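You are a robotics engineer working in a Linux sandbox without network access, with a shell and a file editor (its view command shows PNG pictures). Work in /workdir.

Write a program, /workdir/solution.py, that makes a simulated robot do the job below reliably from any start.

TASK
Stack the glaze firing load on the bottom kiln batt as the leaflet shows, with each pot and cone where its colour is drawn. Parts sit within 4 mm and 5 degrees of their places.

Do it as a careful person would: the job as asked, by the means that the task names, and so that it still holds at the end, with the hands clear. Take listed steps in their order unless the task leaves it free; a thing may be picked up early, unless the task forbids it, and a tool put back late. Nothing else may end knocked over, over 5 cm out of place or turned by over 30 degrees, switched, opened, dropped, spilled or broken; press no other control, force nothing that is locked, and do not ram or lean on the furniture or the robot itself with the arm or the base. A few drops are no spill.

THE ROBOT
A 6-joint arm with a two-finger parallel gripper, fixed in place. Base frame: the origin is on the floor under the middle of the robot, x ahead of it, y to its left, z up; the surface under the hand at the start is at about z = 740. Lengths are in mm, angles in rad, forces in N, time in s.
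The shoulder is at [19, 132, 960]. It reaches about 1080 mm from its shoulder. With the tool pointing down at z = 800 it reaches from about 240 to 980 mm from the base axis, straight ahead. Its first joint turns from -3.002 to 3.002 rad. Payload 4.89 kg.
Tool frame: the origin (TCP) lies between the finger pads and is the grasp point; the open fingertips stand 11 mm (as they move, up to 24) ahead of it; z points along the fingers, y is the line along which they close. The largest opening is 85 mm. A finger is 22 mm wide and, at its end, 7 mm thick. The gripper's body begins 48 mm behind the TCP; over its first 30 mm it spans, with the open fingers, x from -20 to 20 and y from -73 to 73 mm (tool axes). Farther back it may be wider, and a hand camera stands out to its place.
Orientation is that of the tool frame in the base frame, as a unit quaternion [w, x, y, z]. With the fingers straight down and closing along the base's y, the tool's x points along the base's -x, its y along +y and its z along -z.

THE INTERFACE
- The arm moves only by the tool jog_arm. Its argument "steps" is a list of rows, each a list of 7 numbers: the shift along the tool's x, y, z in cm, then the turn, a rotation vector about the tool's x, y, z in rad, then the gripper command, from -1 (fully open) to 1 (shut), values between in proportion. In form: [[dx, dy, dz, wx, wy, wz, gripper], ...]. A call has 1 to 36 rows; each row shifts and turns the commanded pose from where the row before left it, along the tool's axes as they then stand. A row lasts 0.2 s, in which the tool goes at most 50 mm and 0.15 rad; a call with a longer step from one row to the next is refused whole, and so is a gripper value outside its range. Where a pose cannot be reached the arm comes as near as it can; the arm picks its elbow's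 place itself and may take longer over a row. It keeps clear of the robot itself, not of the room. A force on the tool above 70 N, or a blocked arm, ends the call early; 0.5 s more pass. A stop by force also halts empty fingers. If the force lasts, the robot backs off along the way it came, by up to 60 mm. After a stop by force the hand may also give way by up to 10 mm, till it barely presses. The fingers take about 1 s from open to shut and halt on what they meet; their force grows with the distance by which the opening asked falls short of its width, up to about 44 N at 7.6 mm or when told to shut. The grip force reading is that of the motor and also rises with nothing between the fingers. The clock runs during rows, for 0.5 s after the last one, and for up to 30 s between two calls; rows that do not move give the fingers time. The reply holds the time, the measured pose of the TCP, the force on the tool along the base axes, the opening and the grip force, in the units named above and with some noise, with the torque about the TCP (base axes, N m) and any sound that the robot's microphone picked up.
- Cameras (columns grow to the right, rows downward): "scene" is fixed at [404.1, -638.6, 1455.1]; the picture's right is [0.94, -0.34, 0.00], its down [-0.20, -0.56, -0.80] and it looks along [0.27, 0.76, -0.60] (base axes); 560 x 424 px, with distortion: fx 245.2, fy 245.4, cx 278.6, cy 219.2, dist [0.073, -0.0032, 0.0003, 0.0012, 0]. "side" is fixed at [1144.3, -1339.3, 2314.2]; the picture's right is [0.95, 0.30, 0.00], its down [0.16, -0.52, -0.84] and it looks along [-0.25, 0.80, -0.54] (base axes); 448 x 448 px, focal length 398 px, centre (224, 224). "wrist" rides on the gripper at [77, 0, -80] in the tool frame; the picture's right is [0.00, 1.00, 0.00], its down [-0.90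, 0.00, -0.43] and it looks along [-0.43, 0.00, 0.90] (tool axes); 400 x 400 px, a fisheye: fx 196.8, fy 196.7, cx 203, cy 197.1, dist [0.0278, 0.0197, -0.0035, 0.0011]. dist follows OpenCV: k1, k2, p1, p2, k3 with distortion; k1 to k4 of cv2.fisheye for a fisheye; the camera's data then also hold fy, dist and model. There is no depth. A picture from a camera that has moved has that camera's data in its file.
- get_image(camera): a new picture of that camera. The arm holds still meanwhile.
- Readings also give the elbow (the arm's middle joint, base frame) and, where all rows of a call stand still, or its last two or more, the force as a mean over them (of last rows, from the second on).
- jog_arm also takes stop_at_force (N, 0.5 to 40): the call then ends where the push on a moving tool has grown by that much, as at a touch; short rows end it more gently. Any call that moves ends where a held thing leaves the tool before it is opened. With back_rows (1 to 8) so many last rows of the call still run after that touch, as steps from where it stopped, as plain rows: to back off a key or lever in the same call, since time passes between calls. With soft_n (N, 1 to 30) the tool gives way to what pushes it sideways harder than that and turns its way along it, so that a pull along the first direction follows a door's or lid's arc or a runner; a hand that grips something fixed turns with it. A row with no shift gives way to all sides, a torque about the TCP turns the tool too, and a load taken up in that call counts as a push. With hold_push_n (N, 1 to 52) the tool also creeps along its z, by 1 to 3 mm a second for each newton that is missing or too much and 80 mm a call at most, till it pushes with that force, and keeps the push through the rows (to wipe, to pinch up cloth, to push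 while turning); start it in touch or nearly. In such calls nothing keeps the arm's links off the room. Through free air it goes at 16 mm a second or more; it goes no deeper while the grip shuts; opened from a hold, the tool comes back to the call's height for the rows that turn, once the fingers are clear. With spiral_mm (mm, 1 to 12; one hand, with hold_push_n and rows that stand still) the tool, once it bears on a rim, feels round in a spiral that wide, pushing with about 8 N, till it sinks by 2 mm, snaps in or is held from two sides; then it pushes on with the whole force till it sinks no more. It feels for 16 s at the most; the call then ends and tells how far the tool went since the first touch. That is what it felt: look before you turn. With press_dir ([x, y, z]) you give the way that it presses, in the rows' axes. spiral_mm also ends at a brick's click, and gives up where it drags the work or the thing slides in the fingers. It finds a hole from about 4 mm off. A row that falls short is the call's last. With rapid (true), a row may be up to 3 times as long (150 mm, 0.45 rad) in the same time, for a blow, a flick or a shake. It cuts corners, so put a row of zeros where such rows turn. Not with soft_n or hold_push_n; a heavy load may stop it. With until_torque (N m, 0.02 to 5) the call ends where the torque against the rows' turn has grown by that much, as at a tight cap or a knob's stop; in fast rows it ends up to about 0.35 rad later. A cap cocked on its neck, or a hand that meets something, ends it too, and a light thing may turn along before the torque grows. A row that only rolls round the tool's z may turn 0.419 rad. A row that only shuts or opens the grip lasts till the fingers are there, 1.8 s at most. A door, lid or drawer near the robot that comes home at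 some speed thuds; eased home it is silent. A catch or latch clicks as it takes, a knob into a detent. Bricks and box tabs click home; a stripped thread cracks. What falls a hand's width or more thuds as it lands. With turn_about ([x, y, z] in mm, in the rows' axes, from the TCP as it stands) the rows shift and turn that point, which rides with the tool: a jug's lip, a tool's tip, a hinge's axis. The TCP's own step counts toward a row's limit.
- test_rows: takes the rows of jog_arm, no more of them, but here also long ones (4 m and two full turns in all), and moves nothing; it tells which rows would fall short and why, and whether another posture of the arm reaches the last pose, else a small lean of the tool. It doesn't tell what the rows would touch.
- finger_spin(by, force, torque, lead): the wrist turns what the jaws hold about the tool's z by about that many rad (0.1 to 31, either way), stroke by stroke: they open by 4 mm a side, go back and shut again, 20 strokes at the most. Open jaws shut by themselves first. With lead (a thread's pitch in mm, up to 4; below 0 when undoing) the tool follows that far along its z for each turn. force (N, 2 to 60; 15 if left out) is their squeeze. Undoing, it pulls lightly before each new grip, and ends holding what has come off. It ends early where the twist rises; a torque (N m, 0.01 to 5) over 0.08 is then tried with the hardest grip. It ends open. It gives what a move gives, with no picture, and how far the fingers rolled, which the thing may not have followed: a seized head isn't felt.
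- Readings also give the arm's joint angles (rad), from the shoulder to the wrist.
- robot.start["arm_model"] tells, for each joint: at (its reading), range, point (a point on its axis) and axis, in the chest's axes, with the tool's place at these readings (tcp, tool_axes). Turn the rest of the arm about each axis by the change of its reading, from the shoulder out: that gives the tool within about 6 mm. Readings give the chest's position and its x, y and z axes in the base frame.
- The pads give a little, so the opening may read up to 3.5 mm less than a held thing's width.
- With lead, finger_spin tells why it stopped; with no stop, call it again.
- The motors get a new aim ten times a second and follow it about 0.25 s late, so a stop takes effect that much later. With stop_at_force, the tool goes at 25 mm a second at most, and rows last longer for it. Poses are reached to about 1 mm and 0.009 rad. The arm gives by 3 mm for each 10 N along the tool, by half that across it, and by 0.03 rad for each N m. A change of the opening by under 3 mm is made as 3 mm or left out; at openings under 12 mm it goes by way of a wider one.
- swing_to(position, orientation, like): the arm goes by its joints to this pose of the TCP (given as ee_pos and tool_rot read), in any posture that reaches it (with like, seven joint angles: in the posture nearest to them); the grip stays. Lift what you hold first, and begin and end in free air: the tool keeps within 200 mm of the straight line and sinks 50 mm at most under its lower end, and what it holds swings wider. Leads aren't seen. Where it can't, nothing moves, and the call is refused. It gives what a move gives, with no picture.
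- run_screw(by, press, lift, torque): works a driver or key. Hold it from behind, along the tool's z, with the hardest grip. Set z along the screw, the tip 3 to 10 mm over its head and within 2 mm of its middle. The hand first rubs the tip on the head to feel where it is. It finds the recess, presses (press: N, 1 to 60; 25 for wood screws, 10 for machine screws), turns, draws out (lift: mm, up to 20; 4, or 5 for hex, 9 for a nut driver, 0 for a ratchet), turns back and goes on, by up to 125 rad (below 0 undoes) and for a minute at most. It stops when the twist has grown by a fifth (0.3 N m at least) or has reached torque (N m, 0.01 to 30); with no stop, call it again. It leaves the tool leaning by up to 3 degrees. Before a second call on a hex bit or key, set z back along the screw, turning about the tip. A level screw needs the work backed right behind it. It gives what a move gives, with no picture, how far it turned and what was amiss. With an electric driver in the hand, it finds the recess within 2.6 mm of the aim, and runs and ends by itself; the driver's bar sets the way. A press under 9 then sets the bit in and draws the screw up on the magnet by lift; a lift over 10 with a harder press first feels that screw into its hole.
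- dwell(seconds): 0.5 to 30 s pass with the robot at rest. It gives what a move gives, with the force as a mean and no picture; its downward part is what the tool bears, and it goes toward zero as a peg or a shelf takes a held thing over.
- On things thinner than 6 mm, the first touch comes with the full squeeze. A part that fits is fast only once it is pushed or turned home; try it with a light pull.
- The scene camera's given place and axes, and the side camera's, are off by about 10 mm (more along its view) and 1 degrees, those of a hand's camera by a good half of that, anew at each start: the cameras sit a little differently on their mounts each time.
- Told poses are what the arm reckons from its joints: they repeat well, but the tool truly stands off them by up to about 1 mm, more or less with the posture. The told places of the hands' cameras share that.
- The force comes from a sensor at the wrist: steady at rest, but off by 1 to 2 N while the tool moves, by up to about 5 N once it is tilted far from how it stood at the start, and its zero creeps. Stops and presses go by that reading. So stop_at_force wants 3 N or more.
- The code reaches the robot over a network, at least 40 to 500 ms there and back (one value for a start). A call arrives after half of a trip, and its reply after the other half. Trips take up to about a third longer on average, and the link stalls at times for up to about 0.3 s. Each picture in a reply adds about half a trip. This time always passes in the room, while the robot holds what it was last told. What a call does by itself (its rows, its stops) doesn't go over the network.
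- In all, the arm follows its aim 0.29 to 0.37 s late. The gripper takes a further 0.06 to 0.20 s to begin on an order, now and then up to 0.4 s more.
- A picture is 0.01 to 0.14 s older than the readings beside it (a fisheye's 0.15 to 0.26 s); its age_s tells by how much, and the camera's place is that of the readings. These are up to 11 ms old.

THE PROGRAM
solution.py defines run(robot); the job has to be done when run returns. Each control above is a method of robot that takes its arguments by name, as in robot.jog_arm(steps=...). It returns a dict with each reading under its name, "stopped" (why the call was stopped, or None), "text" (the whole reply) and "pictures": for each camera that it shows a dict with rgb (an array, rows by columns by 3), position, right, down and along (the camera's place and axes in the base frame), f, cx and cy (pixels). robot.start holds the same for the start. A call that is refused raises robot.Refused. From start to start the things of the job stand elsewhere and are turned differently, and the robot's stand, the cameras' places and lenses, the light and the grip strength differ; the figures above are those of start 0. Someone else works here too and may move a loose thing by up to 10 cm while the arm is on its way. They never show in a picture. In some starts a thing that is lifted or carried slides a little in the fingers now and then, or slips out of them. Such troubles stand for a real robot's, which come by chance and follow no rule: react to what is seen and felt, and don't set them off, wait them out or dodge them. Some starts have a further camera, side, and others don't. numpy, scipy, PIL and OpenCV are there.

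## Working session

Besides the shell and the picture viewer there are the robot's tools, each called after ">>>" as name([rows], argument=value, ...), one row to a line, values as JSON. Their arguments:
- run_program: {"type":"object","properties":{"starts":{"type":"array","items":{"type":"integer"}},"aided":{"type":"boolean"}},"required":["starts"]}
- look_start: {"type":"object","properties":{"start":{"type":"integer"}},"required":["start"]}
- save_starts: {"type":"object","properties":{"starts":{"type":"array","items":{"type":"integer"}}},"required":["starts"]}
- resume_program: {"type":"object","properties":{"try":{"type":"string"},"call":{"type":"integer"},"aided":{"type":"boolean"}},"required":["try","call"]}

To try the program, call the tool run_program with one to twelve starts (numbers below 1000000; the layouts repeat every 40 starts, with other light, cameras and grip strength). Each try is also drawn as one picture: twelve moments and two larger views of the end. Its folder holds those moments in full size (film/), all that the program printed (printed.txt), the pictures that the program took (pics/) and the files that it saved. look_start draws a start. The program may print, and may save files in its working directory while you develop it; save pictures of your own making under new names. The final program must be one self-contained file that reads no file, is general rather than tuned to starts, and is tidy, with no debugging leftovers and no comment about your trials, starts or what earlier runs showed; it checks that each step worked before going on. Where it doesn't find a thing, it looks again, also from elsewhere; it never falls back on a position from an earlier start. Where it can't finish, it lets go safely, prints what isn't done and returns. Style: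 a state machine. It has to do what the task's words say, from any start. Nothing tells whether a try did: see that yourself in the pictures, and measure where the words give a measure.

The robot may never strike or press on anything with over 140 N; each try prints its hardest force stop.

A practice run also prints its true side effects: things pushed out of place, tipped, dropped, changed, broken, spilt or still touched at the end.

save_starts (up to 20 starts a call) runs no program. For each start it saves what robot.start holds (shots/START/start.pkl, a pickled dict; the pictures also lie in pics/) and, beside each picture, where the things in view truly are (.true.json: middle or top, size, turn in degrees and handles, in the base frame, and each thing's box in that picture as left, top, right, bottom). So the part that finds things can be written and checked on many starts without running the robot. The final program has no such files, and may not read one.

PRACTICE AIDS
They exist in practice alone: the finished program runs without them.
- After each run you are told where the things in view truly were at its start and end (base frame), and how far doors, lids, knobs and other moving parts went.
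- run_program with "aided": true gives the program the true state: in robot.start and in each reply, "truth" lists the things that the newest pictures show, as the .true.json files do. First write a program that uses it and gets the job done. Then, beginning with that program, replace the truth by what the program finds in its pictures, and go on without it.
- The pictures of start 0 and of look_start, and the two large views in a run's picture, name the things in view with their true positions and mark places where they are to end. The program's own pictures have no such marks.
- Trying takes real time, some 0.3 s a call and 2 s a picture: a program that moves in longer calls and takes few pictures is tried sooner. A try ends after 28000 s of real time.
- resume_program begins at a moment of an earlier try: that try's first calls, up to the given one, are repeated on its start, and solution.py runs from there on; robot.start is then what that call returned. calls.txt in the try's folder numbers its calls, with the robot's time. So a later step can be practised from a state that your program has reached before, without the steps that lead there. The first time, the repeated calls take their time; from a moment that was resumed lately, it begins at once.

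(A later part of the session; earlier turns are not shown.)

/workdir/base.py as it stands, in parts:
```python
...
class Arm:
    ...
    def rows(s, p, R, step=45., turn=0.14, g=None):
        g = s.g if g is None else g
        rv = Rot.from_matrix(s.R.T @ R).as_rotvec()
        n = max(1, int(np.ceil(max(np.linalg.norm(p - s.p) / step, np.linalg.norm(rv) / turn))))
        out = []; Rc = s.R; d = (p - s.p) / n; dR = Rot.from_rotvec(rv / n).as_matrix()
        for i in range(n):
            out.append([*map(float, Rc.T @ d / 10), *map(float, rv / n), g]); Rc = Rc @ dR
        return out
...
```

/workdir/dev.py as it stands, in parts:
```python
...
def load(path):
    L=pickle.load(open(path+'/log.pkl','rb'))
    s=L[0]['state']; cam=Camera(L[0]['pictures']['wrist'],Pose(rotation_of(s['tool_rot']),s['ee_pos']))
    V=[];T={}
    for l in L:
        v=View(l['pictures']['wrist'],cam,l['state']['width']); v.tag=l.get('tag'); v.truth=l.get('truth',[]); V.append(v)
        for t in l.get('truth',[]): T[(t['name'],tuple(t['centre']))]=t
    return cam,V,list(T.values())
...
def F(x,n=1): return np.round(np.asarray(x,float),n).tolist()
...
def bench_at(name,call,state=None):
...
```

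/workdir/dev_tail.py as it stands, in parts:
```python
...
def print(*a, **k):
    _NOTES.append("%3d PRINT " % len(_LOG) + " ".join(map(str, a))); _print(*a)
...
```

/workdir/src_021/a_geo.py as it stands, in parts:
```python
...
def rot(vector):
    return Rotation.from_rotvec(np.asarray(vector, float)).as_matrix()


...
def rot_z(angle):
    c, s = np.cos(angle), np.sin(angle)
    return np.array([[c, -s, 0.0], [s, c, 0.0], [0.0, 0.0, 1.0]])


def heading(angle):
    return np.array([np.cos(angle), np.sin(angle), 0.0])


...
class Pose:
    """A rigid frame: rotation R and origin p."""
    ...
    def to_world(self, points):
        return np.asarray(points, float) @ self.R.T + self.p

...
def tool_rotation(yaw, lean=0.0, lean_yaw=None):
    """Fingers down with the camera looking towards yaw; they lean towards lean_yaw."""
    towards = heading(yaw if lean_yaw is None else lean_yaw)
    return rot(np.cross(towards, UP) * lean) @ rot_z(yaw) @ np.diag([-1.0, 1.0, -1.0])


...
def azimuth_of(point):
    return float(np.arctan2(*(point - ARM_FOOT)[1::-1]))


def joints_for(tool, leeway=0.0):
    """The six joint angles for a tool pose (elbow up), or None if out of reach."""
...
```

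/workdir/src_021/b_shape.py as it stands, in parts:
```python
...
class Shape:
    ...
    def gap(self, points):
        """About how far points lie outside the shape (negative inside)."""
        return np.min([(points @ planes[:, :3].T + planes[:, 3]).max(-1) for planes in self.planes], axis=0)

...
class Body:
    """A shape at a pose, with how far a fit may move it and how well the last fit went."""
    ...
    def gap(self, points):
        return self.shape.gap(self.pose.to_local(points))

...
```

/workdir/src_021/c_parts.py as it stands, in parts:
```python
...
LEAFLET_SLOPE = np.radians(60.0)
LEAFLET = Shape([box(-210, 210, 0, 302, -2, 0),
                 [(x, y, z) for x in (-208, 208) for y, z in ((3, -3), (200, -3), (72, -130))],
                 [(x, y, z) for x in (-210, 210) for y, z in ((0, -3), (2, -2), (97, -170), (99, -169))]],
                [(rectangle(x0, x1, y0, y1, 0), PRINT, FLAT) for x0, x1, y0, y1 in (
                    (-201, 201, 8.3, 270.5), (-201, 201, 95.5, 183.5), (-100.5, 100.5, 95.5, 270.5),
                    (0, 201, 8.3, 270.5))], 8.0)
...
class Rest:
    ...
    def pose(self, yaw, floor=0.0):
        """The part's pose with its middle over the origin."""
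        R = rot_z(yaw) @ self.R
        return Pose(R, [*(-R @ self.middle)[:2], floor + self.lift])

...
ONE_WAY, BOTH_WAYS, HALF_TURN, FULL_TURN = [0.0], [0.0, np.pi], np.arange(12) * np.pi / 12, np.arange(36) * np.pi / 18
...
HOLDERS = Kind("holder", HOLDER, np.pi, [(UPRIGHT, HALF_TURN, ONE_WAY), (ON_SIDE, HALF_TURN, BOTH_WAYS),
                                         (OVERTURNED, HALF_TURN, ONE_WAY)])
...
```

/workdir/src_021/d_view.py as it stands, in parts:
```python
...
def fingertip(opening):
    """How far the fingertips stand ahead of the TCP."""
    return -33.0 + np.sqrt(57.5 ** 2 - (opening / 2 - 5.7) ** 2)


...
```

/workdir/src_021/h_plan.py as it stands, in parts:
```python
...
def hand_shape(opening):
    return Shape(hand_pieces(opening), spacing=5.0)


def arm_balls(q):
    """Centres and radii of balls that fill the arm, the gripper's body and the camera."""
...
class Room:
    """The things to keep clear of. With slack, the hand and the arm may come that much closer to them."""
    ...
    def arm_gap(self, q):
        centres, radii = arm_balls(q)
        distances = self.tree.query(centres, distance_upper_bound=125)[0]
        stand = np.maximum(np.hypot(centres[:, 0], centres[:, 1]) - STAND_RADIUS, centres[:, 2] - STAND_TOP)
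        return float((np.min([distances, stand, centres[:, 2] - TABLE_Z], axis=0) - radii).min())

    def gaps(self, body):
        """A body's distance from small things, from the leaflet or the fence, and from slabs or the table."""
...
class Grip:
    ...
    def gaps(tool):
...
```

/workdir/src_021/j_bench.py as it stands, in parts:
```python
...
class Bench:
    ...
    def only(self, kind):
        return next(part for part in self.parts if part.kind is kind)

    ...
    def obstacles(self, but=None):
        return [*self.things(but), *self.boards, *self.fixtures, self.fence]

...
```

View /workdir/v/a.png

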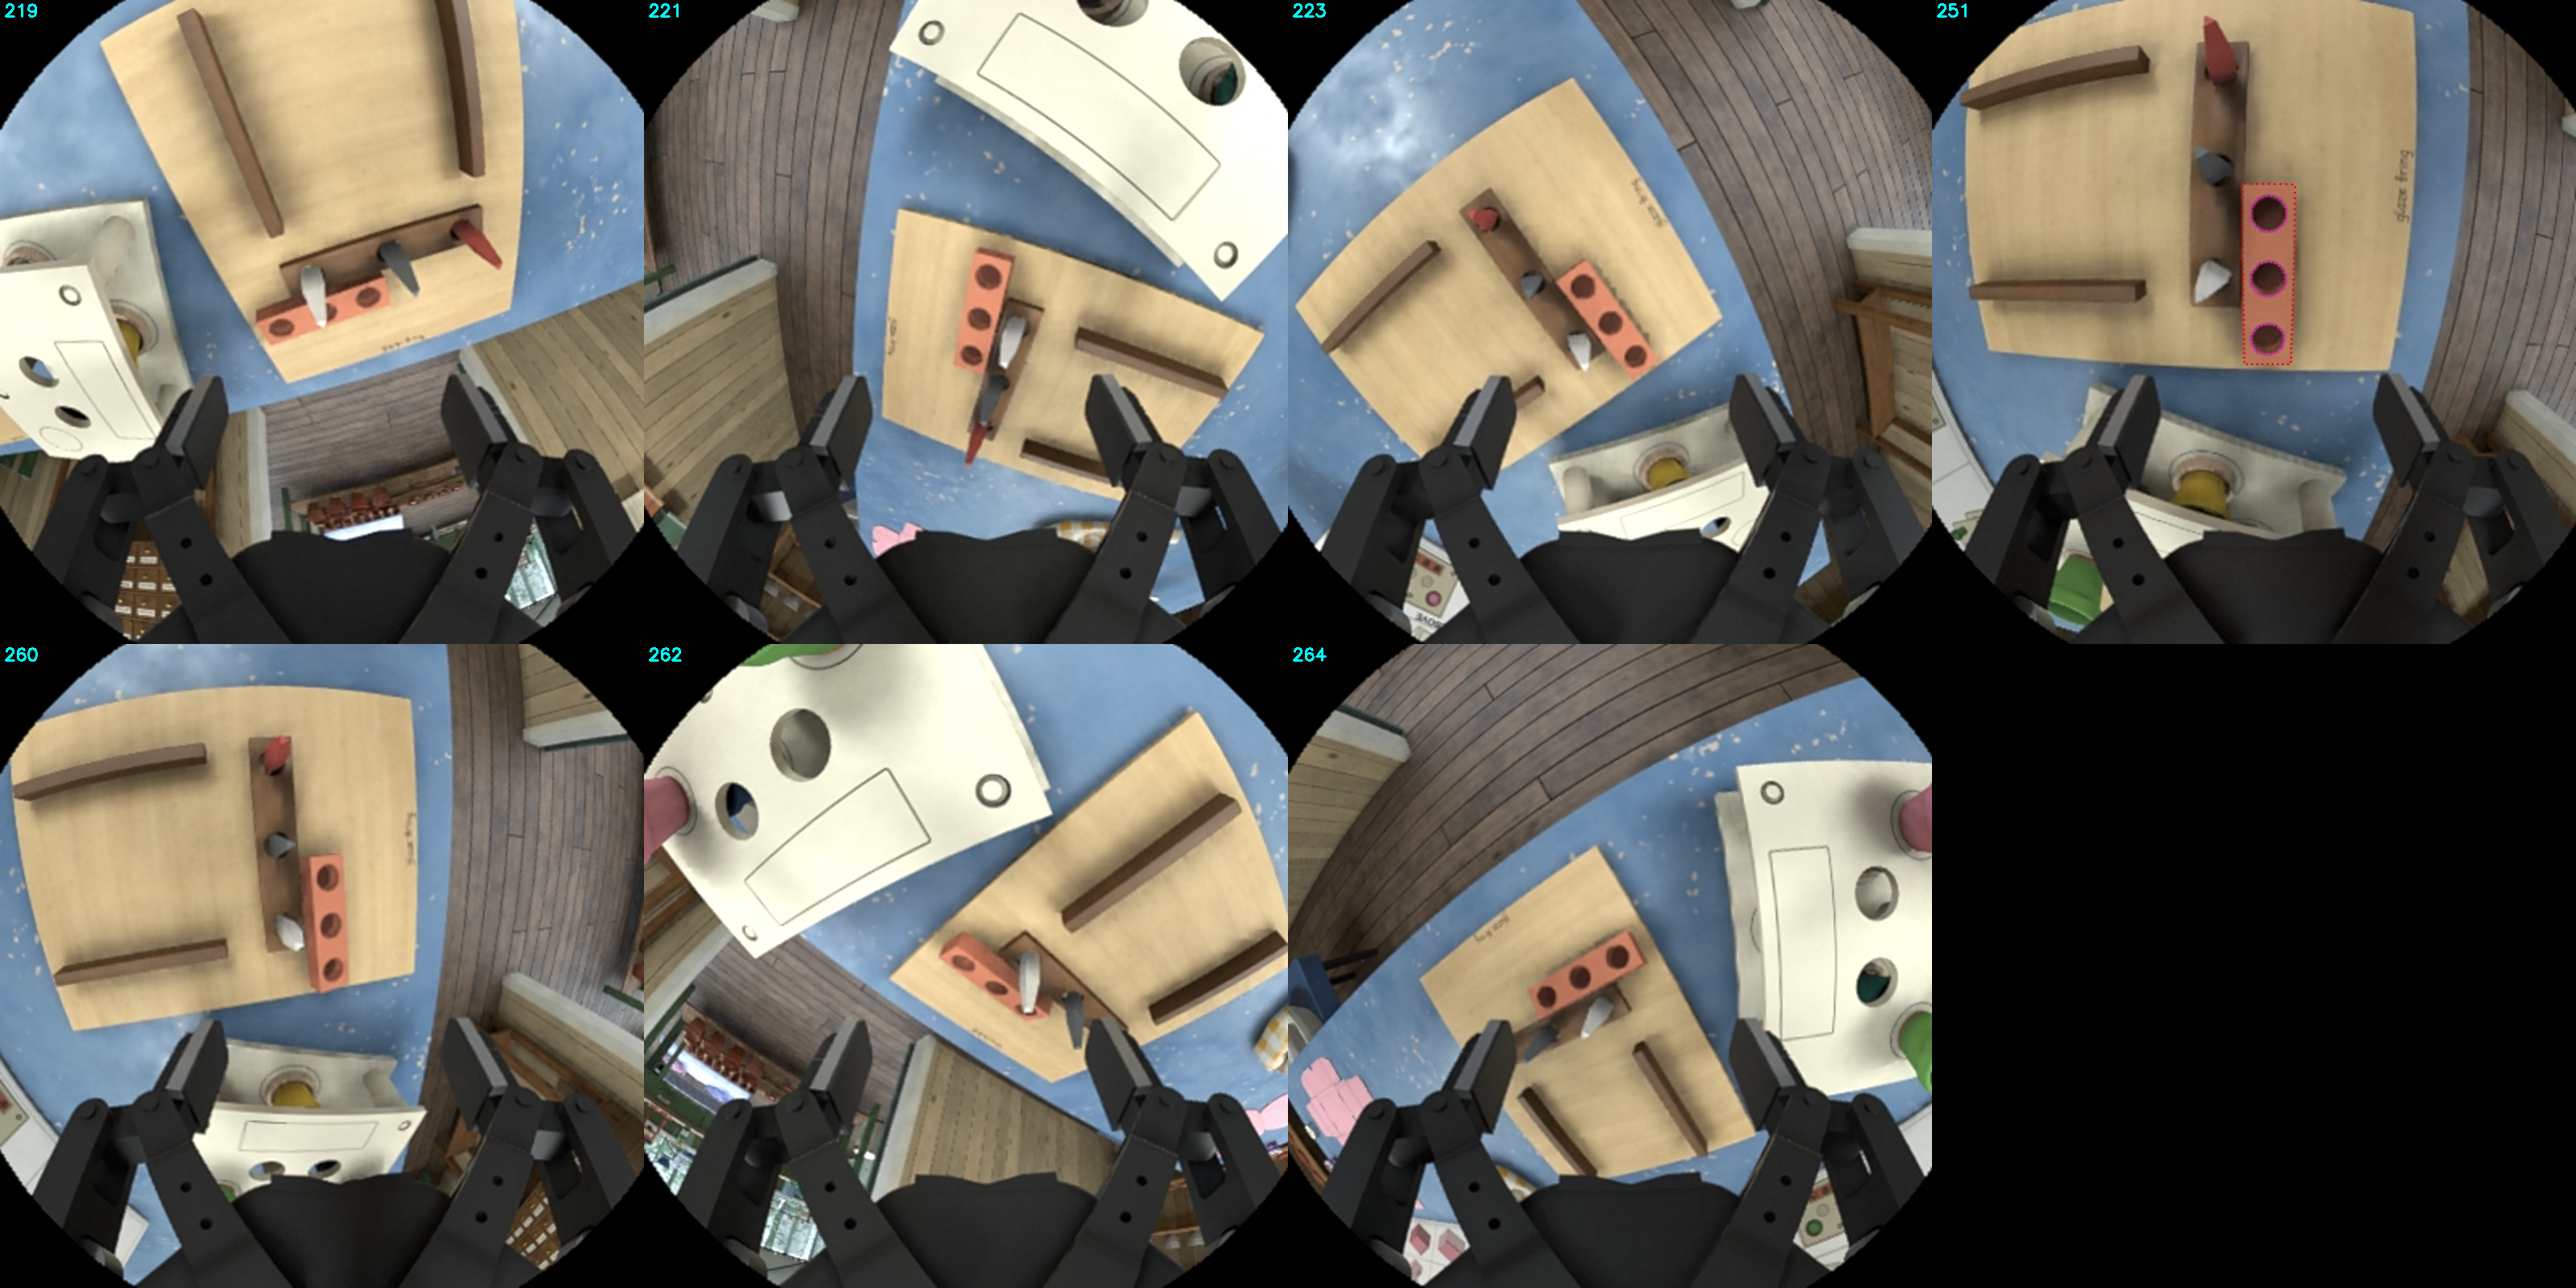

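```bash
cd /workdir && export OMP_NUM_THREADS=1 OPENBLAS_NUM_THREADS=1; cat t_lean.py | head -40; cat t_gap.py | head -30; grep -l "leant" runs/*/printed.txt runs/*/calls.txt 2>/dev/null | head
```

```text
import pickle,sys,os,re,collections
C=collections.Counter()
for r in sys.argv[1:]:
    if not os.path.exists(r+'/log.pkl'): continue
    st,L,*_=pickle.load(open(r+'/log.pkl','rb'))
    for i,(n,k,o) in enumerate(L):
        for l in o['text'].split('\n'):
            if not l.startswith(('chest','joint','ee_','tool_','width','finger','clock','ft_','torque','elbow','mean force','hardest press')):
                key=re.sub(r'[-\d.]+','N',l)[:110]; C[key]+=1
                if 'leant' in l or 'sound' in l or 'thud' in l: print(r,i+1,l)
for k,v in C.most_common(): print(v,k)
from t_far import *
for r in sys.argv[1:]:
    r=r.rstrip('/'); 
    if not os.path.exists(r+'/log.pkl'): continue
    m=[l for l in open(r+'/notes.txt') if ' plates ' in l]; x=re.findall(r'<([-\d.]+) ([-\d.]+) [-\d.]+ y([-\d.]+)',m[-1]); lp=tuple(map(float,x[2]))
    L=Body(LEAFLET,Pose(rot_z(np.radians(lp[2]))@rot([LEAFLET_SLOPE,0,0]),[lp[0],lp[1],743.5])); room=Room([L])
    st,Lg,_=pickle.load(open(r+'/log.pkl','rb')); out=[]
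    for i,(n,k,o) in enumerate(Lg):
        if n=='jog_arm':
            q=np.delete(o['joint angles'],2); c,rad=arm_balls(q); d=room.tree.query(c)[0]; j=np.argmin(d-rad); out.append((round(d[j]-rad[j],1),i+1,int(j),round(d[j],1),q[1],(o['stopped'] or '')[:50]))
    print(r,*sorted(out)[:4],sep='\n   ')
```

```bash
cd /workdir && export OMP_NUM_THREADS=1 OPENBLAS_NUM_THREADS=1 && cat > t_hook.py <<'E'
from dev import *
name,call=sys.argv[1],int(sys.argv[2])
B=bench_at(name,call,'CHOOSE'); H=B.only(HOLDERS); obs=B.obstacles(H); room=Room(obs)
print(H.pose.p,np.degrees(H.pose.yaw),B.leaflet.pose.to_world([(-210,302,0),(210,302,0)]))
def binding(q):
    c,r=arm_balls(q); best=(1e9,)
    for b in obs:
        d=cKDTree(b.pose.to_world(b.shape.skin)).query(c)[0]-r
        best=min(best,(round(d.min(),1),int(d.argmin()),getattr(getattr(b,'kind',None),'name','other' if b is not B.leaflet else 'leaflet')))
    return best
for x in(-36,36):
  for depth,short in((5,0),(3,3.3),(2,4.5)):
    hole=H.pose.to_world((x,0,16-depth)); out=azimuth_of(hole); spot=hole-short*heading(out); rows=[]
    for turn,lean,back in product(np.arange(-0.9,0.91,0.1),np.arange(0.3,1.3,0.04),BOTH_WAYS):
        R=tool_rotation(out+turn+back,lean,out+turn); edge=min((R@(s,0,fingertip(0)) for s in(-11,11)),key=lambda c:c[2]); t=Pose(R,spot-edge); q=joints_for(t)
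        if q is not None: rows.append((room.arm_gap(q),turn,lean,back,q,t))
    rows.sort(key=lambda r:-r[0])
    for r in rows[:4]: print(x,depth,F(r[:4],2),F(r[4],2),binding(r[4]),F(room.gaps(Body(hand_shape(0),r[5]))))
E
python t_hook.py 021_start1128 210
```

```text
[995.67366226 428.34462438 749.00231663] -162.66575481886628 [[ 484.77182639  -84.7920744  1005.07472096]
 [ 482.2569876   335.20039636 1005.06545405]]
-36 5 [-57.25, 0.2, 0.78, 0.0] [0.23, 1.52, 0.29, 2.55, 1.3, -0.29] (np.float64(-57.3), 33, 'leaflet') [40.0, 40.0, 16.1]
-36 5 [-57.25, 0.2, 0.78, 3.14] [0.23, 1.52, 0.29, 2.55, 1.3, 2.86] (np.float64(-57.3), 33, 'leaflet') [40.0, 40.0, 16.1]
-36 5 [-59.08, 0.1, 0.82, 0.0] [0.25, 1.5, 0.37, 2.67, 1.37, -0.19] (np.float64(-59.1), 32, 'leaflet') [40.0, 40.0, 16.3]
-36 5 [-59.08, 0.1, 0.82, 3.14] [0.25, 1.5, 0.37, 2.67, 1.37, 2.95] (np.float64(-59.1), 32, 'leaflet') [40.0, 40.0, 16.3]
-36 3 [-55.94, 0.2, 0.74, 0.0] [0.24, 1.51, 0.27, 2.48, 1.31, -0.29] (np.float64(-55.9), 33, 'leaflet') [40.0, 40.0, 15.8]
-36 3 [-55.94, 0.2, 0.74, 3.14] [0.24, 1.51, 0.27, 2.48, 1.31, 2.85] (np.float64(-55.9), 33, 'leaflet') [40.0, 40.0, 15.8]
-36 3 [-58.98, -0.4, 0.98, 0.0] [0.37, 1.58, 0.29, 2.83, 1.85, 0.2] (np.float64(-59.0), 35, 'leaflet') [18.5, 40.0, 17.0]
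-36 3 [-58.98, -0.4, 0.98, 3.14] [0.37, 1.58, 0.29, 2.83, 1.85, -2.95] (np.float64(-59.0), 35, 'leaflet') [18.5, 40.0, 16.7]
-36 2 [-58.5, 0.2, 0.74, 0.0] [0.24, 1.5, 0.29, 2.49, 1.31, -0.29] (np.float64(-58.5), 32, 'leaflet') [40.0, 40.0, 15.8]
-36 2 [-58.5, 0.2, 0.74, 3.14] [0.24, 1.5, 0.29, 2.49, 1.31, 2.85] (np.float64(-58.5), 32, 'leaflet') [40.0, 40.0, 15.8]
-36 2 [-59.07, 0.5, 0.9, 0.0] [0.16, 1.55, 0.27, 2.56, 1.0, -0.53] (np.float64(-59.1), 32, 'leaflet') [40.0, 40.0, 14.4]
-36 2 [-59.07, 0.5, 0.9, 3.14] [0.16, 1.55, 0.27, 2.56, 1.0, 2.61] (np.float64(-59.1), 32, 'leaflet') [40.0, 40.0, 14.4]
36 5 [-1.85, 0.2, 0.62, 3.14] [0.24, 1.25, 0.77, 2.6, 1.35, 2.82] (np.float64(-1.8), 34, 'leaflet') [14.9, 40.0, 11.0]
36 5 [-2.06, 0.2, 0.66, 3.14] [0.24, 1.24, 0.81, 2.67, 1.33, 2.82] (np.float64(-2.1), 34, 'leaflet') [12.0, 40.0, 11.0]
36 5 [-2.11, 0.3, 0.62, 0.0] [0.23, 1.25, 0.75, 2.56, 1.28, -0.43] (np.float64(-2.1), 34, 'leaflet') [12.2, 40.0, 11.0]
36 5 [-2.11, 0.3, 0.62, 3.14] [0.23, 1.25, 0.75, 2.56, 1.28, 2.72] (np.float64(-2.1), 34, 'leaflet') [12.2, 40.0, 11.0]
36 3 [1.8, 0.2, 0.62, 3.14] [0.24, 1.23, 0.79, 2.61, 1.35, 2.82] (np.float64(1.8), 34, 'leaflet') [13.4, 40.0, 13.0]
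36 3 [1.45, 0.2, 0.66, 3.14] [0.24, 1.23, 0.83, 2.68, 1.33, 2.82] (np.float64(1.5), 34, 'leaflet') [10.7, 40.0, 13.0]
36 3 [1.43, 0.3, 0.62, 0.0] [0.23, 1.24, 0.77, 2.57, 1.28, -0.43] (np.float64(1.4), 34, 'leaflet') [12.6, 40.0, 13.0]
36 3 [1.43, 0.3, 0.62, 3.14] [0.23, 1.24, 0.77, 2.57, 1.28, 2.72] (np.float64(1.4), 34, 'leaflet') [12.6, 40.0, 13.0]
36 2 [3.27, 0.2, 0.62, 3.14] [0.24, 1.23, 0.8, 2.61, 1.35, 2.82] (np.float64(3.3), 34, 'leaflet') [13.0, 40.0, 14.0]
36 2 [2.89, 0.3, 0.62, 0.0] [0.23, 1.23, 0.78, 2.57, 1.28, -0.43] (np.float64(2.9), 34, 'leaflet') [12.9, 40.0, 14.0]
36 2 [2.89, 0.3, 0.62, 3.14] [0.23, 1.23, 0.78, 2.57, 1.28, 2.72] (np.float64(2.9), 34, 'leaflet') [12.9, 40.0, 14.0]
36 2 [2.66, 0.2, 0.58, 3.14] [0.24, 1.24, 0.76, 2.54, 1.36, 2.81] (np.float64(2.7), 34, 'leaflet') [15.6, 40.0, 14.0]
```

```bash
cd /workdir && export OMP_NUM_THREADS=1 OPENBLAS_NUM_THREADS=1 && cat > t_gap2.py <<'E'
from dev import *
import re
SEG=[('up1',0,16),('up2',16,24),('elb',24,31),('fore',31,49),('w1',49,56)]
for r in sorted(glob.glob('/workdir/runs/0[012]*')):
    if not os.path.exists(r+'/log.pkl') or not os.path.exists(r+'/notes.txt'): continue
    m=[l for l in open(r+'/notes.txt') if ' plates ' in l]
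    if not m: continue
    x=re.findall(r'<([-\d.]+) ([-\d.]+) ([-\d.]+) y([-\d.]+)',m[-1]); lp=tuple(map(float,x[2]))
    L=Body(LEAFLET,Pose(rot_z(np.radians(lp[3]))@rot([LEAFLET_SLOPE,0,0]),[lp[0],lp[1],743.5]))
    Lg=pickle.load(open(r+'/log.pkl','rb'))[1]; out=[]
    for i,(n,k,o) in enumerate(Lg):
        if n=='jog_arm':
            q=np.delete(o['joint angles'],2); c,rad=arm_balls(q)
            if q[1]<0.9: continue
            d=L.gap(c)-rad; g=[round(float(d[a:b].min()),1) for _,a,b in SEG]; hit='leant' in o['text'] or 'block' in (o['stopped'] or '')
            out.append((min(g),i+1,g,F(q[:3],3),hit))
    out.sort()
    for o in [o for j,o in enumerate(out) if (j<1 and o[0]<5) or o[-1]]: print(r[14:],*o[1:])
E
python t_gap2.py; sed -n 1,135p src/b_shape.py
```

```text
008_start0 119 [2.5, -13.9, 23.8, 25.0, 225.4] [-0.148, 1.213, 0.663] False
009_start0 78 [6.1, -9.6, 24.5, 25.7, 220.7] [-0.152, 1.201, 0.695] False
009_start1 231 [1.7, -20.6, 16.9, 18.7, 226.4] [0.11, 1.243, 0.639] False
009_start2 243 [51.3, 23.0, 6.9, -17.3, 129.1] [0.419, 1.274, 0.668] False
009_start3 73 [22.9, -0.9, 12.4, 6.2, 177.0] [-0.449, 1.168, 0.784] False
009_start5 105 [30.5, 1.7, 25.4, 26.4, 191.5] [-0.126, 1.127, 0.831] False
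009_start6 78 [16.5, 0.8, 30.3, 30.2, 192.3] [-0.36, 1.126, 0.829] False
010_start21 250 [7.3, -24.8, -13.6, 18.3, 157.9] [0.225, 1.281, 0.73] True
010_start21 236 [8.1, -24.3, -15.6, 14.5, 164.0] [0.251, 1.288, 0.63] True
010_start21 237 [8.1, -24.3, -15.6, 14.5, 164.0] [0.251, 1.288, 0.63] True
010_start21 238 [8.1, -24.3, -15.6, 14.5, 163.7] [0.251, 1.288, 0.632] True
010_start21 251 [7.7, -24.3, -13.0, 18.7, 158.6] [0.223, 1.279, 0.731] True
010_start21 252 [7.7, -24.3, -13.0, 18.7, 158.6] [0.223, 1.279, 0.731] True
010_start21 308 [14.3, -15.3, -6.4, 21.0, 162.5] [0.222, 1.257, 0.721] True
010_start21 397 [14.5, -15.0, -6.0, 21.7, 164.4] [0.218, 1.255, 0.719] True
010_start21 286 [14.7, -14.8, -5.8, 21.4, 163.0] [0.22, 1.255, 0.723] True
010_start21 353 [14.7, -14.8, -5.8, 21.4, 164.0] [0.22, 1.255, 0.717] True
010_start21 375 [14.7, -14.8, -5.8, 21.4, 162.1] [0.22, 1.255, 0.728] True
010_start21 364 [15.2, -14.5, -5.7, 19.8, 159.9] [0.232, 1.258, 0.714] True
010_start21 319 [15.4, -14.2, -6.1, 19.5, 160.6] [0.234, 1.258, 0.705] True
010_start21 330 [15.1, -14.2, -5.2, 21.8, 163.8] [0.218, 1.253, 0.723] True
010_start21 341 [15.4, -14.2, -6.1, 19.5, 160.6] [0.234, 1.258, 0.705] True
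010_start21 275 [15.5, -14.1, -5.6, 19.9, 159.6] [0.232, 1.257, 0.716] True
010_start21 297 [15.5, -14.1, -5.6, 19.9, 160.0] [0.232, 1.257, 0.714] True
010_start21 386 [15.6, -14.0, -6.5, 19.3, 159.9] [0.236, 1.258, 0.705] True
010_start21 264 [15.7, -13.8, -6.0, 19.6, 158.7] [0.234, 1.257, 0.717] True
010_start21 239 [28.5, 2.9, 2.9, 20.7, 198.8] [0.251, 1.222, 0.616] True
010_start21 320 [30.3, 5.7, 6.3, 23.6, 175.8] [0.234, 1.21, 0.705] True
010_start21 331 [31.3, 7.3, 5.9, 26.1, 176.0] [0.218, 1.201, 0.723] True
010_start21 398 [31.3, 7.3, 5.9, 26.1, 177.5] [0.218, 1.201, 0.719] True
010_start21 287 [31.5, 7.6, 6.3, 25.9, 176.0] [0.22, 1.201, 0.723] True
010_start21 309 [31.1, 7.0, 6.3, 25.5, 175.2] [0.222, 1.203, 0.721] True
010_start21 342 [30.9, 6.5, 7.1, 23.8, 177.0] [0.234, 1.208, 0.705] True
010_start21 354 [31.7, 7.9, 6.7, 25.7, 177.5] [0.222, 1.201, 0.719] True
010_start21 387 [31.1, 6.7, 7.3, 23.6, 177.0] [0.236, 1.208, 0.705] True
010_start21 253 [31.9, 8.0, 6.9, 25.5, 170.9] [0.223, 1.201, 0.737] True
010_start21 376 [32.8, 8.8, 7.3, 26.2, 177.2] [0.22, 1.197, 0.728] True
010_start21 298 [31.9, 7.9, 8.1, 24.3, 176.0] [0.232, 1.204, 0.716] True
010_start21 365 [31.9, 7.9, 8.1, 24.3, 176.0] [0.232, 1.204, 0.716] True
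010_start21 276 [32.1, 8.1, 8.5, 24.1, 175.6] [0.234, 1.204, 0.717] True
010_start21 265 [32.5, 8.6, 8.7, 24.2, 175.6] [0.234, 1.203, 0.719] True
010_start29 63 [6.7, -10.7, 2.7, 39.6, 211.3] [-0.332, 1.22, 0.586] False
010_start6 78 [12.7, -2.0, 26.5, 29.3, 196.1] [-0.363, 1.138, 0.794] False
011_start18 249 [34.3, 2.1, 8.9, -9.8, 138.7] [1.073, 1.26, 0.73] False
011_start22 78 [21.3, 4.5, 16.5, -5.3, 135.2] [-0.62, 1.138, 0.904] False
011_start26 78 [18.7, 1.3, 1.6, -6.3, 112.9] [-0.536, 1.225, 0.81] False
011_start27 53 [14.8, -0.8, 29.1, 30.3, 213.3] [-0.202, 1.169, 0.768] False
011_start9 592 [113.8, 109.8, 73.3, -14.4, 125.9] [0.738, 1.178, 0.681] False
011_start9 282 [16.7, -12.2, -9.3, 18.3, 148.7] [0.246, 1.267, 0.66] True
011_start9 283 [39.5, 18.2, 8.3, 24.4, 211.2] [0.248, 1.194, 0.639] True
012_start15 64 [20.3, -8.3, 4.3, -6.7, 126.3] [-0.374, 1.215, 0.827] False
012_start21 225 [22.8, -5.6, -7.0, 11.9, 126.8] [0.295, 1.257, 0.764] False
012_start26 257 [24.5, -6.4, 3.2, -3.2, 158.8] [0.192, 1.246, 0.785] False
012_start3 85 [30.9, 4.3, 14.2, 28.7, 159.4] [-0.538, 1.143, 0.887] False
012_start36 254 [59.8, 31.9, 25.4, -8.5, 153.6] [0.195, 1.239, 0.7] False
012_start5 232 [31.0, 2.5, -4.5, -0.3, 179.4] [0.344, 1.246, 0.618] False
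012_start9 239 [35.9, 11.3, -2.0, 3.4, 120.7] [0.349, 1.248, 0.775] False
013_start138 229 [33.3, 0.5, 6.7, -10.6, 134.7] [1.086, 1.265, 0.742] False
013_start48 228 [62.2, 34.0, 30.9, -16.4, 119.7] [0.253, 1.234, 0.805] True
013_start48 227 [61.6, 33.2, 30.1, -16.3, 120.3] [0.253, 1.236, 0.799] True
013_start51 245 [30.3, 0.5, -3.2, -2.2, 143.4] [0.215, 1.25, 0.714] False
013_start61 223 [23.6, -4.5, -6.1, 12.3, 110.6] [0.3, 1.255, 0.843] False
013_start62 76 [21.5, 3.7, 15.7, -9.1, 109.8] [-0.623, 1.138, 0.991] False
013_start66 242 [22.5, -8.5, 3.0, -0.4, 187.2] [0.162, 1.246, 0.637] False
013_start76 227 [55.9, 28.3, 26.8, -8.8, 138.6] [0.112, 1.225, 0.771] False
013_start78 224 [44.8, 13.6, 16.7, -12.6, 179.9] [0.066, 1.253, 0.6] False
014_start102 75 [23.0, 4.3, 16.5, -12.0, 112.2] [-0.609, 1.134, 1.0] False
014_start178 50 [34.9, 14.0, 13.2, -11.0, 146.8] [0.562, 1.189, 0.813] False
014_start59 245 [25.7, -1.1, 1.5, 18.6, 152.7] [0.297, 1.227, 0.778] False
014_start63 257 [53.8, 25.8, 25.7, -10.0, 137.1] [0.192, 1.227, 0.771] False
014_start65 241 [23.4, -5.4, 3.8, 14.4, 175.4] [0.293, 1.218, 0.792] False
014_start70 76 [28.3, 4.5, 13.4, 32.5, 173.4] [-0.531, 1.185, 0.754] False
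014_start72 177 [38.3, 4.2, 19.9, 17.5, 185.8] [-0.269, 1.121, 0.857] False
014_start73 75 [27.0, 2.8, 13.7, -1.5, 129.0] [-0.536, 1.154, 0.904] False
015_start10 291 [69.7, 47.4, 32.7, 1.7, 162.7] [0.452, 1.21, 0.658] False
015_start12 239 [29.9, 2.8, 5.3, 9.9, 176.1] [0.086, 1.206, 0.763] False
015_start152 229 [21.4, -7.5, 1.6, 3.7, 198.2] [0.028, 1.225, 0.674] False
015_start16 240 [12.4, -12.5, 6.6, 27.8, 211.2] [0.326, 1.23, 0.651] False
015_start37 227 [35.1, 5.6, 11.0, -3.9, 178.6] [0.22, 1.234, 0.644] False
015_start7 75 [8.2, -5.9, 12.6, 8.6, 97.7] [-0.62, 1.175, 1.0] False
016_start20 62 [17.5, -6.9, 5.1, -8.8, 91.6] [-0.499, 1.215, 0.929] False
016_start24 227 [34.5, 5.6, -4.4, -3.9, 139.6] [0.377, 1.258, 0.702] False
016_start28 226 [12.0, -2.4, 24.3, 25.3, 197.2] [0.094, 1.18, 0.822] False
016_start31 85 [12.0, -0.1, 17.9, 20.5, 150.1] [-0.48, 1.141, 0.916] False
016_start34 62 [13.2, 1.4, 24.7, 25.3, 192.7] [-0.305, 1.15, 0.78] False
016_start35 72 [22.5, 0.2, 6.9, 3.9, 191.5] [-0.374, 1.192, 0.695] False
016_start39 50 [29.3, 2.0, 16.2, 23.3, 195.8] [-0.239, 1.129, 0.813] False
016_start41 223 [9.7, -10.8, 19.3, 21.1, 219.6] [0.103, 1.216, 0.693] False
017_start120 93 [26.8, 3.8, 23.0, 19.0, 176.6] [-0.496, 1.103, 0.92] False
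017_start122 62 [38.1, 3.9, 17.1, 21.4, 187.9] [-0.253, 1.126, 0.841] False
017_start123 338 [33.9, 4.6, 3.0, 4.2, 188.2] [0.188, 1.241, 0.604] False
017_start125 50 [26.1, 3.6, 22.8, 23.4, 206.1] [-0.168, 1.136, 0.771] False
017_start126 224 [30.1, -1.4, 7.7, 28.4, 183.9] [0.18, 1.189, 0.738] False
017_start128 291 [60.5, 32.2, 30.5, -14.4, 118.4] [0.23, 1.232, 0.813] True
017_start128 292 [92.5, 75.2, 74.0, -4.5, 109.1] [0.22, 1.127, 1.037] True
017_start129 258 [35.1, 10.5, -1.1, 5.4, 137.7] [0.339, 1.246, 0.731] False
017_start131 62 [26.6, 2.8, 16.7, 17.7, 196.6] [-0.34, 1.145, 0.778] False
018_start1002 62 [37.1, 3.3, 16.8, 20.7, 190.8] [-0.257, 1.129, 0.827] False
018_start1003 246 [29.9, 0.0, 0.7, 1.9, 172.2] [0.154, 1.244, 0.644] False
018_start1008 243 [62.9, 34.1, 29.2, -15.3, 153.0] [0.284, 1.243, 0.693] False
018_start1015 62 [19.5, -7.7, 3.7, -5.6, 135.7] [-0.422, 1.216, 0.798] False
018_start1018 50 [34.4, 13.7, 13.5, -12.6, 145.8] [0.555, 1.192, 0.805] False
018_start1021 199 [22.6, -6.0, -8.0, 10.5, 121.1] [0.311, 1.262, 0.763] False
018_start1026 87 [13.5, -5.9, -0.6, -12.2, 95.9] [-0.522, 1.239, 0.867] False
018_start1026 75 [12.8, -5.9, -4.4, -0.4, 101.1] [-0.569, 1.248, 0.834] True
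018_start1026 76 [41.2, 29.2, 20.9, 13.3, 127.1] [-0.569, 1.15, 0.846] True
018_start1036 367 [65.8, 37.8, 25.6, -14.1, 171.8] [0.293, 1.257, 0.52] False
019_start1040 89 [27.2, 4.8, 23.8, 22.7, 176.5] [-0.508, 1.105, 0.916] False
019_start1042 239 [65.2, 42.5, 28.0, -4.8, 145.4] [0.393, 1.213, 0.738] False
019_start1043 230 [47.0, 21.6, 19.9, 4.8, 185.0] [0.192, 1.204, 0.688] False
019_start1044 255 [34.3, 2.8, 12.4, 23.5, 200.9] [0.077, 1.162, 0.75] False
019_start1046 226 [30.0, -1.5, 7.8, 28.7, 183.9] [0.18, 1.189, 0.738] False
019_start1055 77 [20.0, -6.5, 3.2, -7.1, 135.7] [-0.426, 1.216, 0.798] False
019_start1067 76 [20.3, 0.5, 18.8, 15.2, 154.8] [-0.609, 1.126, 0.934] False
019_start1069 237 [42.3, 15.1, 9.7, 1.8, 155.8] [0.396, 1.229, 0.717] False
020_start1083 77 [32.3, 4.4, 15.6, 28.0, 159.3] [-0.534, 1.136, 0.902] False
020_start1085 50 [27.0, 3.2, 22.2, 22.9, 206.1] [-0.171, 1.134, 0.775] False
020_start1088 236 [64.1, 35.9, 30.4, -14.4, 153.6] [0.293, 1.239, 0.7] False
020_start1089 224 [35.9, 11.6, 0.0, 5.8, 136.0] [0.335, 1.243, 0.742] False
020_start1095 76 [14.2, -10.4, 0.2, -4.4, 146.8] [-0.485, 1.232, 0.733] False
020_start1101 201 [23.8, -4.5, -6.2, 10.9, 110.3] [0.3, 1.257, 0.834] False
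020_start1106 75 [17.5, -0.6, 0.8, -8.9, 95.8] [-0.531, 1.23, 0.888] False
021_start1128 62 [38.1, 15.4, 21.3, 3.8, 194.4] [-0.351, 1.196, 0.677] False
021_start1131 253 [32.1, 3.7, 2.6, 3.7, 171.8] [0.171, 1.232, 0.67] False
021_start1138 51 [33.4, 12.2, 11.4, -9.5, 149.6] [0.565, 1.192, 0.806] False
021_start1141 200 [25.3, -2.4, -4.3, 11.2, 121.7] [0.309, 1.253, 0.766] False
021_start1146 202 [30.2, 1.0, 10.0, -1.8, 151.2] [0.201, 1.229, 0.826] False
021_start1155 240 [46.9, 17.4, 9.4, -6.0, 173.4] [0.305, 1.258, 0.607] False
021_start1156 201 [56.5, 29.6, 29.8, -7.9, 114.8] [0.082, 1.216, 0.859] False
021_start1186 274 [24.1, -5.0, 3.5, 2.2, 207.4] [0.04, 1.216, 0.604] False
from a_geo import *
# ---------------------------------------------------------------- shapes

OUTLINE, CREASE, PRINT = 0, 1, 2

# Which way a mark faces, as (outward from its middle, away from the top or bottom face that it lies in).
FLAT, INNER_WALL, NEAR_SIDE = (0, 1), (-1, -0.15), (1, 0.2)


def ring(radius, z, centre=(0.0, 0.0), count=36, phase=0.0):
    a = phase + 2 * np.pi * np.arange(count) / count
    return np.column_stack([centre[0] + radius * np.cos(a), centre[1] + radius * np.sin(a), np.full(count, z)])


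def rectangle(x0, x1, y0, y1, z):
    return np.array([[x0, y0, z], [x1, y0, z], [x1, y1, z], [x0, y1, z]], float)


def box(x0, x1, y0, y1, z0, z1):
    return np.vstack([rectangle(x0, x1, y0, y1, z0), rectangle(x0, x1, y0, y1, z1)])


def turned(*profile, **options):
    """The corners of a turned body, from its (radius, height) profile."""
    return np.vstack([ring(radius, z, **options) for radius, z in profile])


def along(a, b, spacing):
    count = max(1, int(round(np.linalg.norm(b - a) / spacing)))
    return a + (b - a) * ((np.arange(count) + 0.5) / count)[:, None]


class Shape:
    """A union of convex pieces, with marks: closed flat lines that are printed or cut on it."""

    def __init__(self, pieces, marks=(), spacing=3.0):
        self.pieces = [np.asarray(piece, float) for piece in pieces]
        self.corners = np.vstack(self.pieces)
        self.middle = (self.corners.min(0) + self.corners.max(0)) / 2
        self.radius = np.linalg.norm(self.corners - self.middle, axis=1).max()
        self.planes, rows, skin = [], [], []
        random = np.random.default_rng(0)

        def add(a, b, normal_a, normal_b, kind):
            rows.extend([*point, *unit(b - a), *normal_a, *normal_b, kind] for point in along(a, b, spacing))

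        for piece in self.pieces:
            hull = ConvexHull(piece)
            normals = hull.equations[:, :3]
            self.planes.append(np.unique(hull.equations.round(4), axis=0))
            triangles = piece[hull.simplices]
            areas = np.linalg.norm(np.cross(*np.diff(triangles, axis=1).swapaxes(0, 1)), axis=1)
            chosen = random.choice(len(areas), int(hull.area / (1.5 * spacing) ** 2), p=areas / areas.sum())
            skin.append((random.dirichlet([1, 1, 1], len(chosen))[..., None] * triangles[chosen]).sum(1))
            for i, neighbours in enumerate(hull.neighbors):
                for j in neighbours[neighbours > i]:
                    fold = angle_between(normals[i], normals[j])
                    if fold > 0.01:
                        a, b = piece[np.intersect1d(hull.simplices[i], hull.simplices[j])]
                        add(a, b, normals[i], normals[j], CREASE if fold > 0.9 else OUTLINE)
        folds = len(rows)
        for line, kind, (outward, upward) in marks:
            for a, b in zip(line, np.roll(line, -1, 0)):
                face = UP if a[2] > self.middle[2] else -UP
                add(a, b, unit(outward * unit(np.cross(b - a, UP)) + upward * face), face, kind)
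        rows, self.folds = np.array(rows), np.arange(len(rows)) < folds
        self.points, self.tangents = rows[:, :3], rows[:, 3:6]
        self.normals_a, self.normals_b, self.kinds = rows[:, 6:9], rows[:, 9:12], rows[:, 12].astype(int)
        self.frame = np.vstack([self.corners, self.points[self.kinds == CREASE]])
        self.skin = np.vstack([self.frame, *skin])
        scatter = random.uniform(self.corners.min(0), self.corners.max(0), (600, 3))
        self.inner = scatter[self.gap(scatter) < -1.0][:80]

    def gap(self, points):
        """About how far points lie outside the shape (negative inside)."""
        return np.min([(points @ planes[:, :3].T + planes[:, 3]).max(-1) for planes in self.planes], axis=0)

    def roof(self, up):
        """The inner points, raised to just under the surface."""
        points = self.inner[:, None] + np.arange(0, 2 * self.radius, 2.0)[:, None] * up
        return points[np.arange(len(points)), (self.gap(points) < 0).cumsum(1).argmax(1)]

    def hides(self, points, eye, swell=-0.3):
        """Whether the shape stands between the points and the eye."""
        hidden = np.zeros(len(points), bool)
        for planes in self.planes:
            start = points @ planes[:, :3].T + planes[:, 3] - swell
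            slope = (eye - points) @ planes[:, :3].T + 1e-9
            t = -start / slope
            hidden |= np.where(slope < 0, t, 0).max(1, initial=0) < np.where(slope > 0, t, 1).min(1, initial=1)
        return hidden

    def contour(self, eye):
        """The edge points seen from the eye, their tangents, outward directions and kinds."""
        sight = eye - self.points
        front_a, front_b = (self.normals_a * sight).sum(1) > 0, (self.normals_b * sight).sum(1) > 0
        outline = (front_a != front_b) & self.folds
        keep = np.nonzero(outline | (front_a & front_b & (self.kinds != OUTLINE)))[0]
        if len(self.planes) > 1:
            keep = keep[~self.hides(self.points[keep], eye)]
        return (self.points[keep], self.tangents[keep], (self.normals_a + self.normals_b)[keep],
                np.where(outline[keep], OUTLINE, self.kinds[keep]))


class Body:
    """A shape at a pose, with how far a fit may move it and how well the last fit went."""

    sunk = -np.inf

    def __init__(self, shape, pose, give=None, colour=None):
        self.shape, self.pose, self.give, self.colour = shape, pose, give, colour
        self.support = self.match = 0.0
        self.seen = 0

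    @property
    def centre(self):
        return self.pose.to_world(self.shape.middle)

    @property
    def bottom(self):
        return self.pose.p[2] + (self.shape.corners @ self.pose.R[2]).min()

    @property
    def top(self):
        return self.pose.p[2] + (self.shape.corners @ self.pose.R[2]).max()

    def gap(self, points):
        return self.shape.gap(self.pose.to_local(points))

    def beside(self, point):
        """How far a point lies outside the footprint of a level slab (negative inside)."""
        return (np.abs(self.pose.to_local(point)) - self.shape.corners.max(0))[:2].max()

    def hides(self, points, eye, swell=-0.3):
        return self.shape.hides(self.pose.to_local(points), self.pose.to_local(eye), swell)
```

```bash
cd /workdir && export OMP_NUM_THREADS=1 OPENBLAS_NUM_THREADS=1 && sed -i 's/d=L.gap(c)-rad;/d=T.query(L.pose.to_local(c))[0]-rad;/; s/^SEG=/T=cKDTree(Shape(LEAFLET.pieces,spacing=2.0).skin)\nSEG=/; s/(j<1 and o\[0\]<5) or o\[-1\]/(j<1 and o[0]<6) or (o[-1] and j<2)/; s/F(q\[:3\],3),hit)/F(q[:3],3),int(np.argmin(d)),hit)/' t_gap2.py && python t_gap2.py; grep -A3 -B3 "hooked" runs/013_start48/notes.txt runs/017_start128/notes.txt | cut -c1-220 | head -50
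```

```text
008_start0 119 [2.6, -1.1, 44.0, 45.6, 296.2] [-0.148, 1.213, 0.663] 17 False
009_start0 78 [6.2, 2.8, 47.5, 49.2, 290.9] [-0.152, 1.201, 0.695] 17 False
009_start1 231 [2.8, -6.7, 32.8, 34.7, 290.7] [0.11, 1.243, 0.639] 18 False
009_start2 243 [97.6, 25.4, 10.4, -2.0, 157.5] [0.419, 1.274, 0.668] 33 False
010_start21 236 [22.6, -13.3, 2.6, 22.2, 222.7] [0.251, 1.288, 0.63] 21 True
010_start21 237 [22.6, -13.3, 2.6, 22.2, 222.7] [0.251, 1.288, 0.63] 21 True
010_start29 244 [58.7, 0.6, 8.3, 9.5, 204.8] [0.393, 1.274, 0.625] 23 False
011_start18 249 [60.3, 5.0, 14.9, 3.8, 194.1] [1.073, 1.26, 0.73] 33 False
011_start9 282 [31.0, -3.3, 11.1, 28.9, 208.1] [0.246, 1.267, 0.66] 22 True
012_start15 77 [20.1, 5.5, 27.3, 33.7, 177.4] [-0.531, 1.227, 0.901] 20 False
012_start21 225 [38.7, 1.8, 15.2, 27.6, 179.4] [0.295, 1.257, 0.764] 22 False
012_start26 243 [45.6, 3.7, 16.8, 13.5, 198.5] [0.257, 1.253, 0.777] 22 False
013_start138 229 [60.1, 3.2, 12.7, 1.6, 187.0] [1.086, 1.265, 0.742] 33 False
013_start48 227 [101.9, 33.6, 31.1, -0.8, 137.4] [0.253, 1.236, 0.799] 34 True
013_start48 228 [102.3, 34.4, 31.9, -0.4, 136.3] [0.253, 1.234, 0.805] 34 True
013_start61 223 [39.4, 2.7, 16.0, 28.3, 153.7] [0.3, 1.255, 0.843] 22 False
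013_start66 242 [34.8, 2.8, 19.9, 20.2, 256.0] [0.162, 1.246, 0.637] 21 False
014_start178 249 [55.4, 4.8, 15.9, 3.7, 188.5] [1.038, 1.257, 0.77] 33 False
016_start41 223 [10.3, 2.4, 41.1, 43.0, 285.1] [0.103, 1.216, 0.693] 18 False
017_start128 291 [98.4, 32.4, 31.9, 0.8, 140.5] [0.23, 1.232, 0.813] 34 True
018_start1008 243 [107.1, 35.4, 29.7, 2.2, 158.7] [0.284, 1.243, 0.693] 34 False
018_start1018 201 [59.6, 5.5, 15.8, 2.5, 182.4] [1.061, 1.258, 0.773] 33 False
018_start1021 199 [39.8, 0.5, 13.1, 25.6, 172.8] [0.311, 1.262, 0.763] 22 False
018_start1026 75 [19.5, 2.0, 18.9, 22.5, 170.6] [-0.569, 1.248, 0.834] 20 True
020_start1088 236 [107.8, 37.1, 31.0, 3.6, 157.4] [0.293, 1.239, 0.7] 34 False
020_start1095 76 [18.4, 3.3, 25.2, 27.2, 223.6] [-0.485, 1.232, 0.733] 20 False
020_start1101 201 [40.3, 2.3, 15.2, 27.0, 154.2] [0.3, 1.257, 0.834] 22 False
021_start1138 205 [54.4, 5.4, 16.6, 4.6, 188.2] [1.035, 1.255, 0.778] 33 False
021_start1141 200 [41.7, 4.2, 16.8, 28.3, 175.9] [0.309, 1.253, 0.766] 22 False
runs/017_start128/notes.txt-286 1227 == LOCATE
runs/017_start128/notes.txt-288 1250 locate [-0.13 0.03 0.00] 0.83 0.93 160 (0.93 0.95)
runs/017_start128/notes.txt-288 1250 == DRAG
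runs/017_start128/notes.txt:291 1263 hooked <-1.4 0.6 1.3 y-0.0 t0.2> [0.12 -0.70 -1.84] [-0.20 -0.40 2.10]
runs/017_start128/notes.txt-292 1273 dragged False [-35.98 -17.60 -0.84] [1.00 0.10 3.30]
runs/017_start128/notes.txt-293 1276 == SEEK
runs/017_start128/notes.txt-299 1294 recheck terracotta holder <959.8 414.6 749.0 y-159.5 t0.8> 0.72 638 0.72
```

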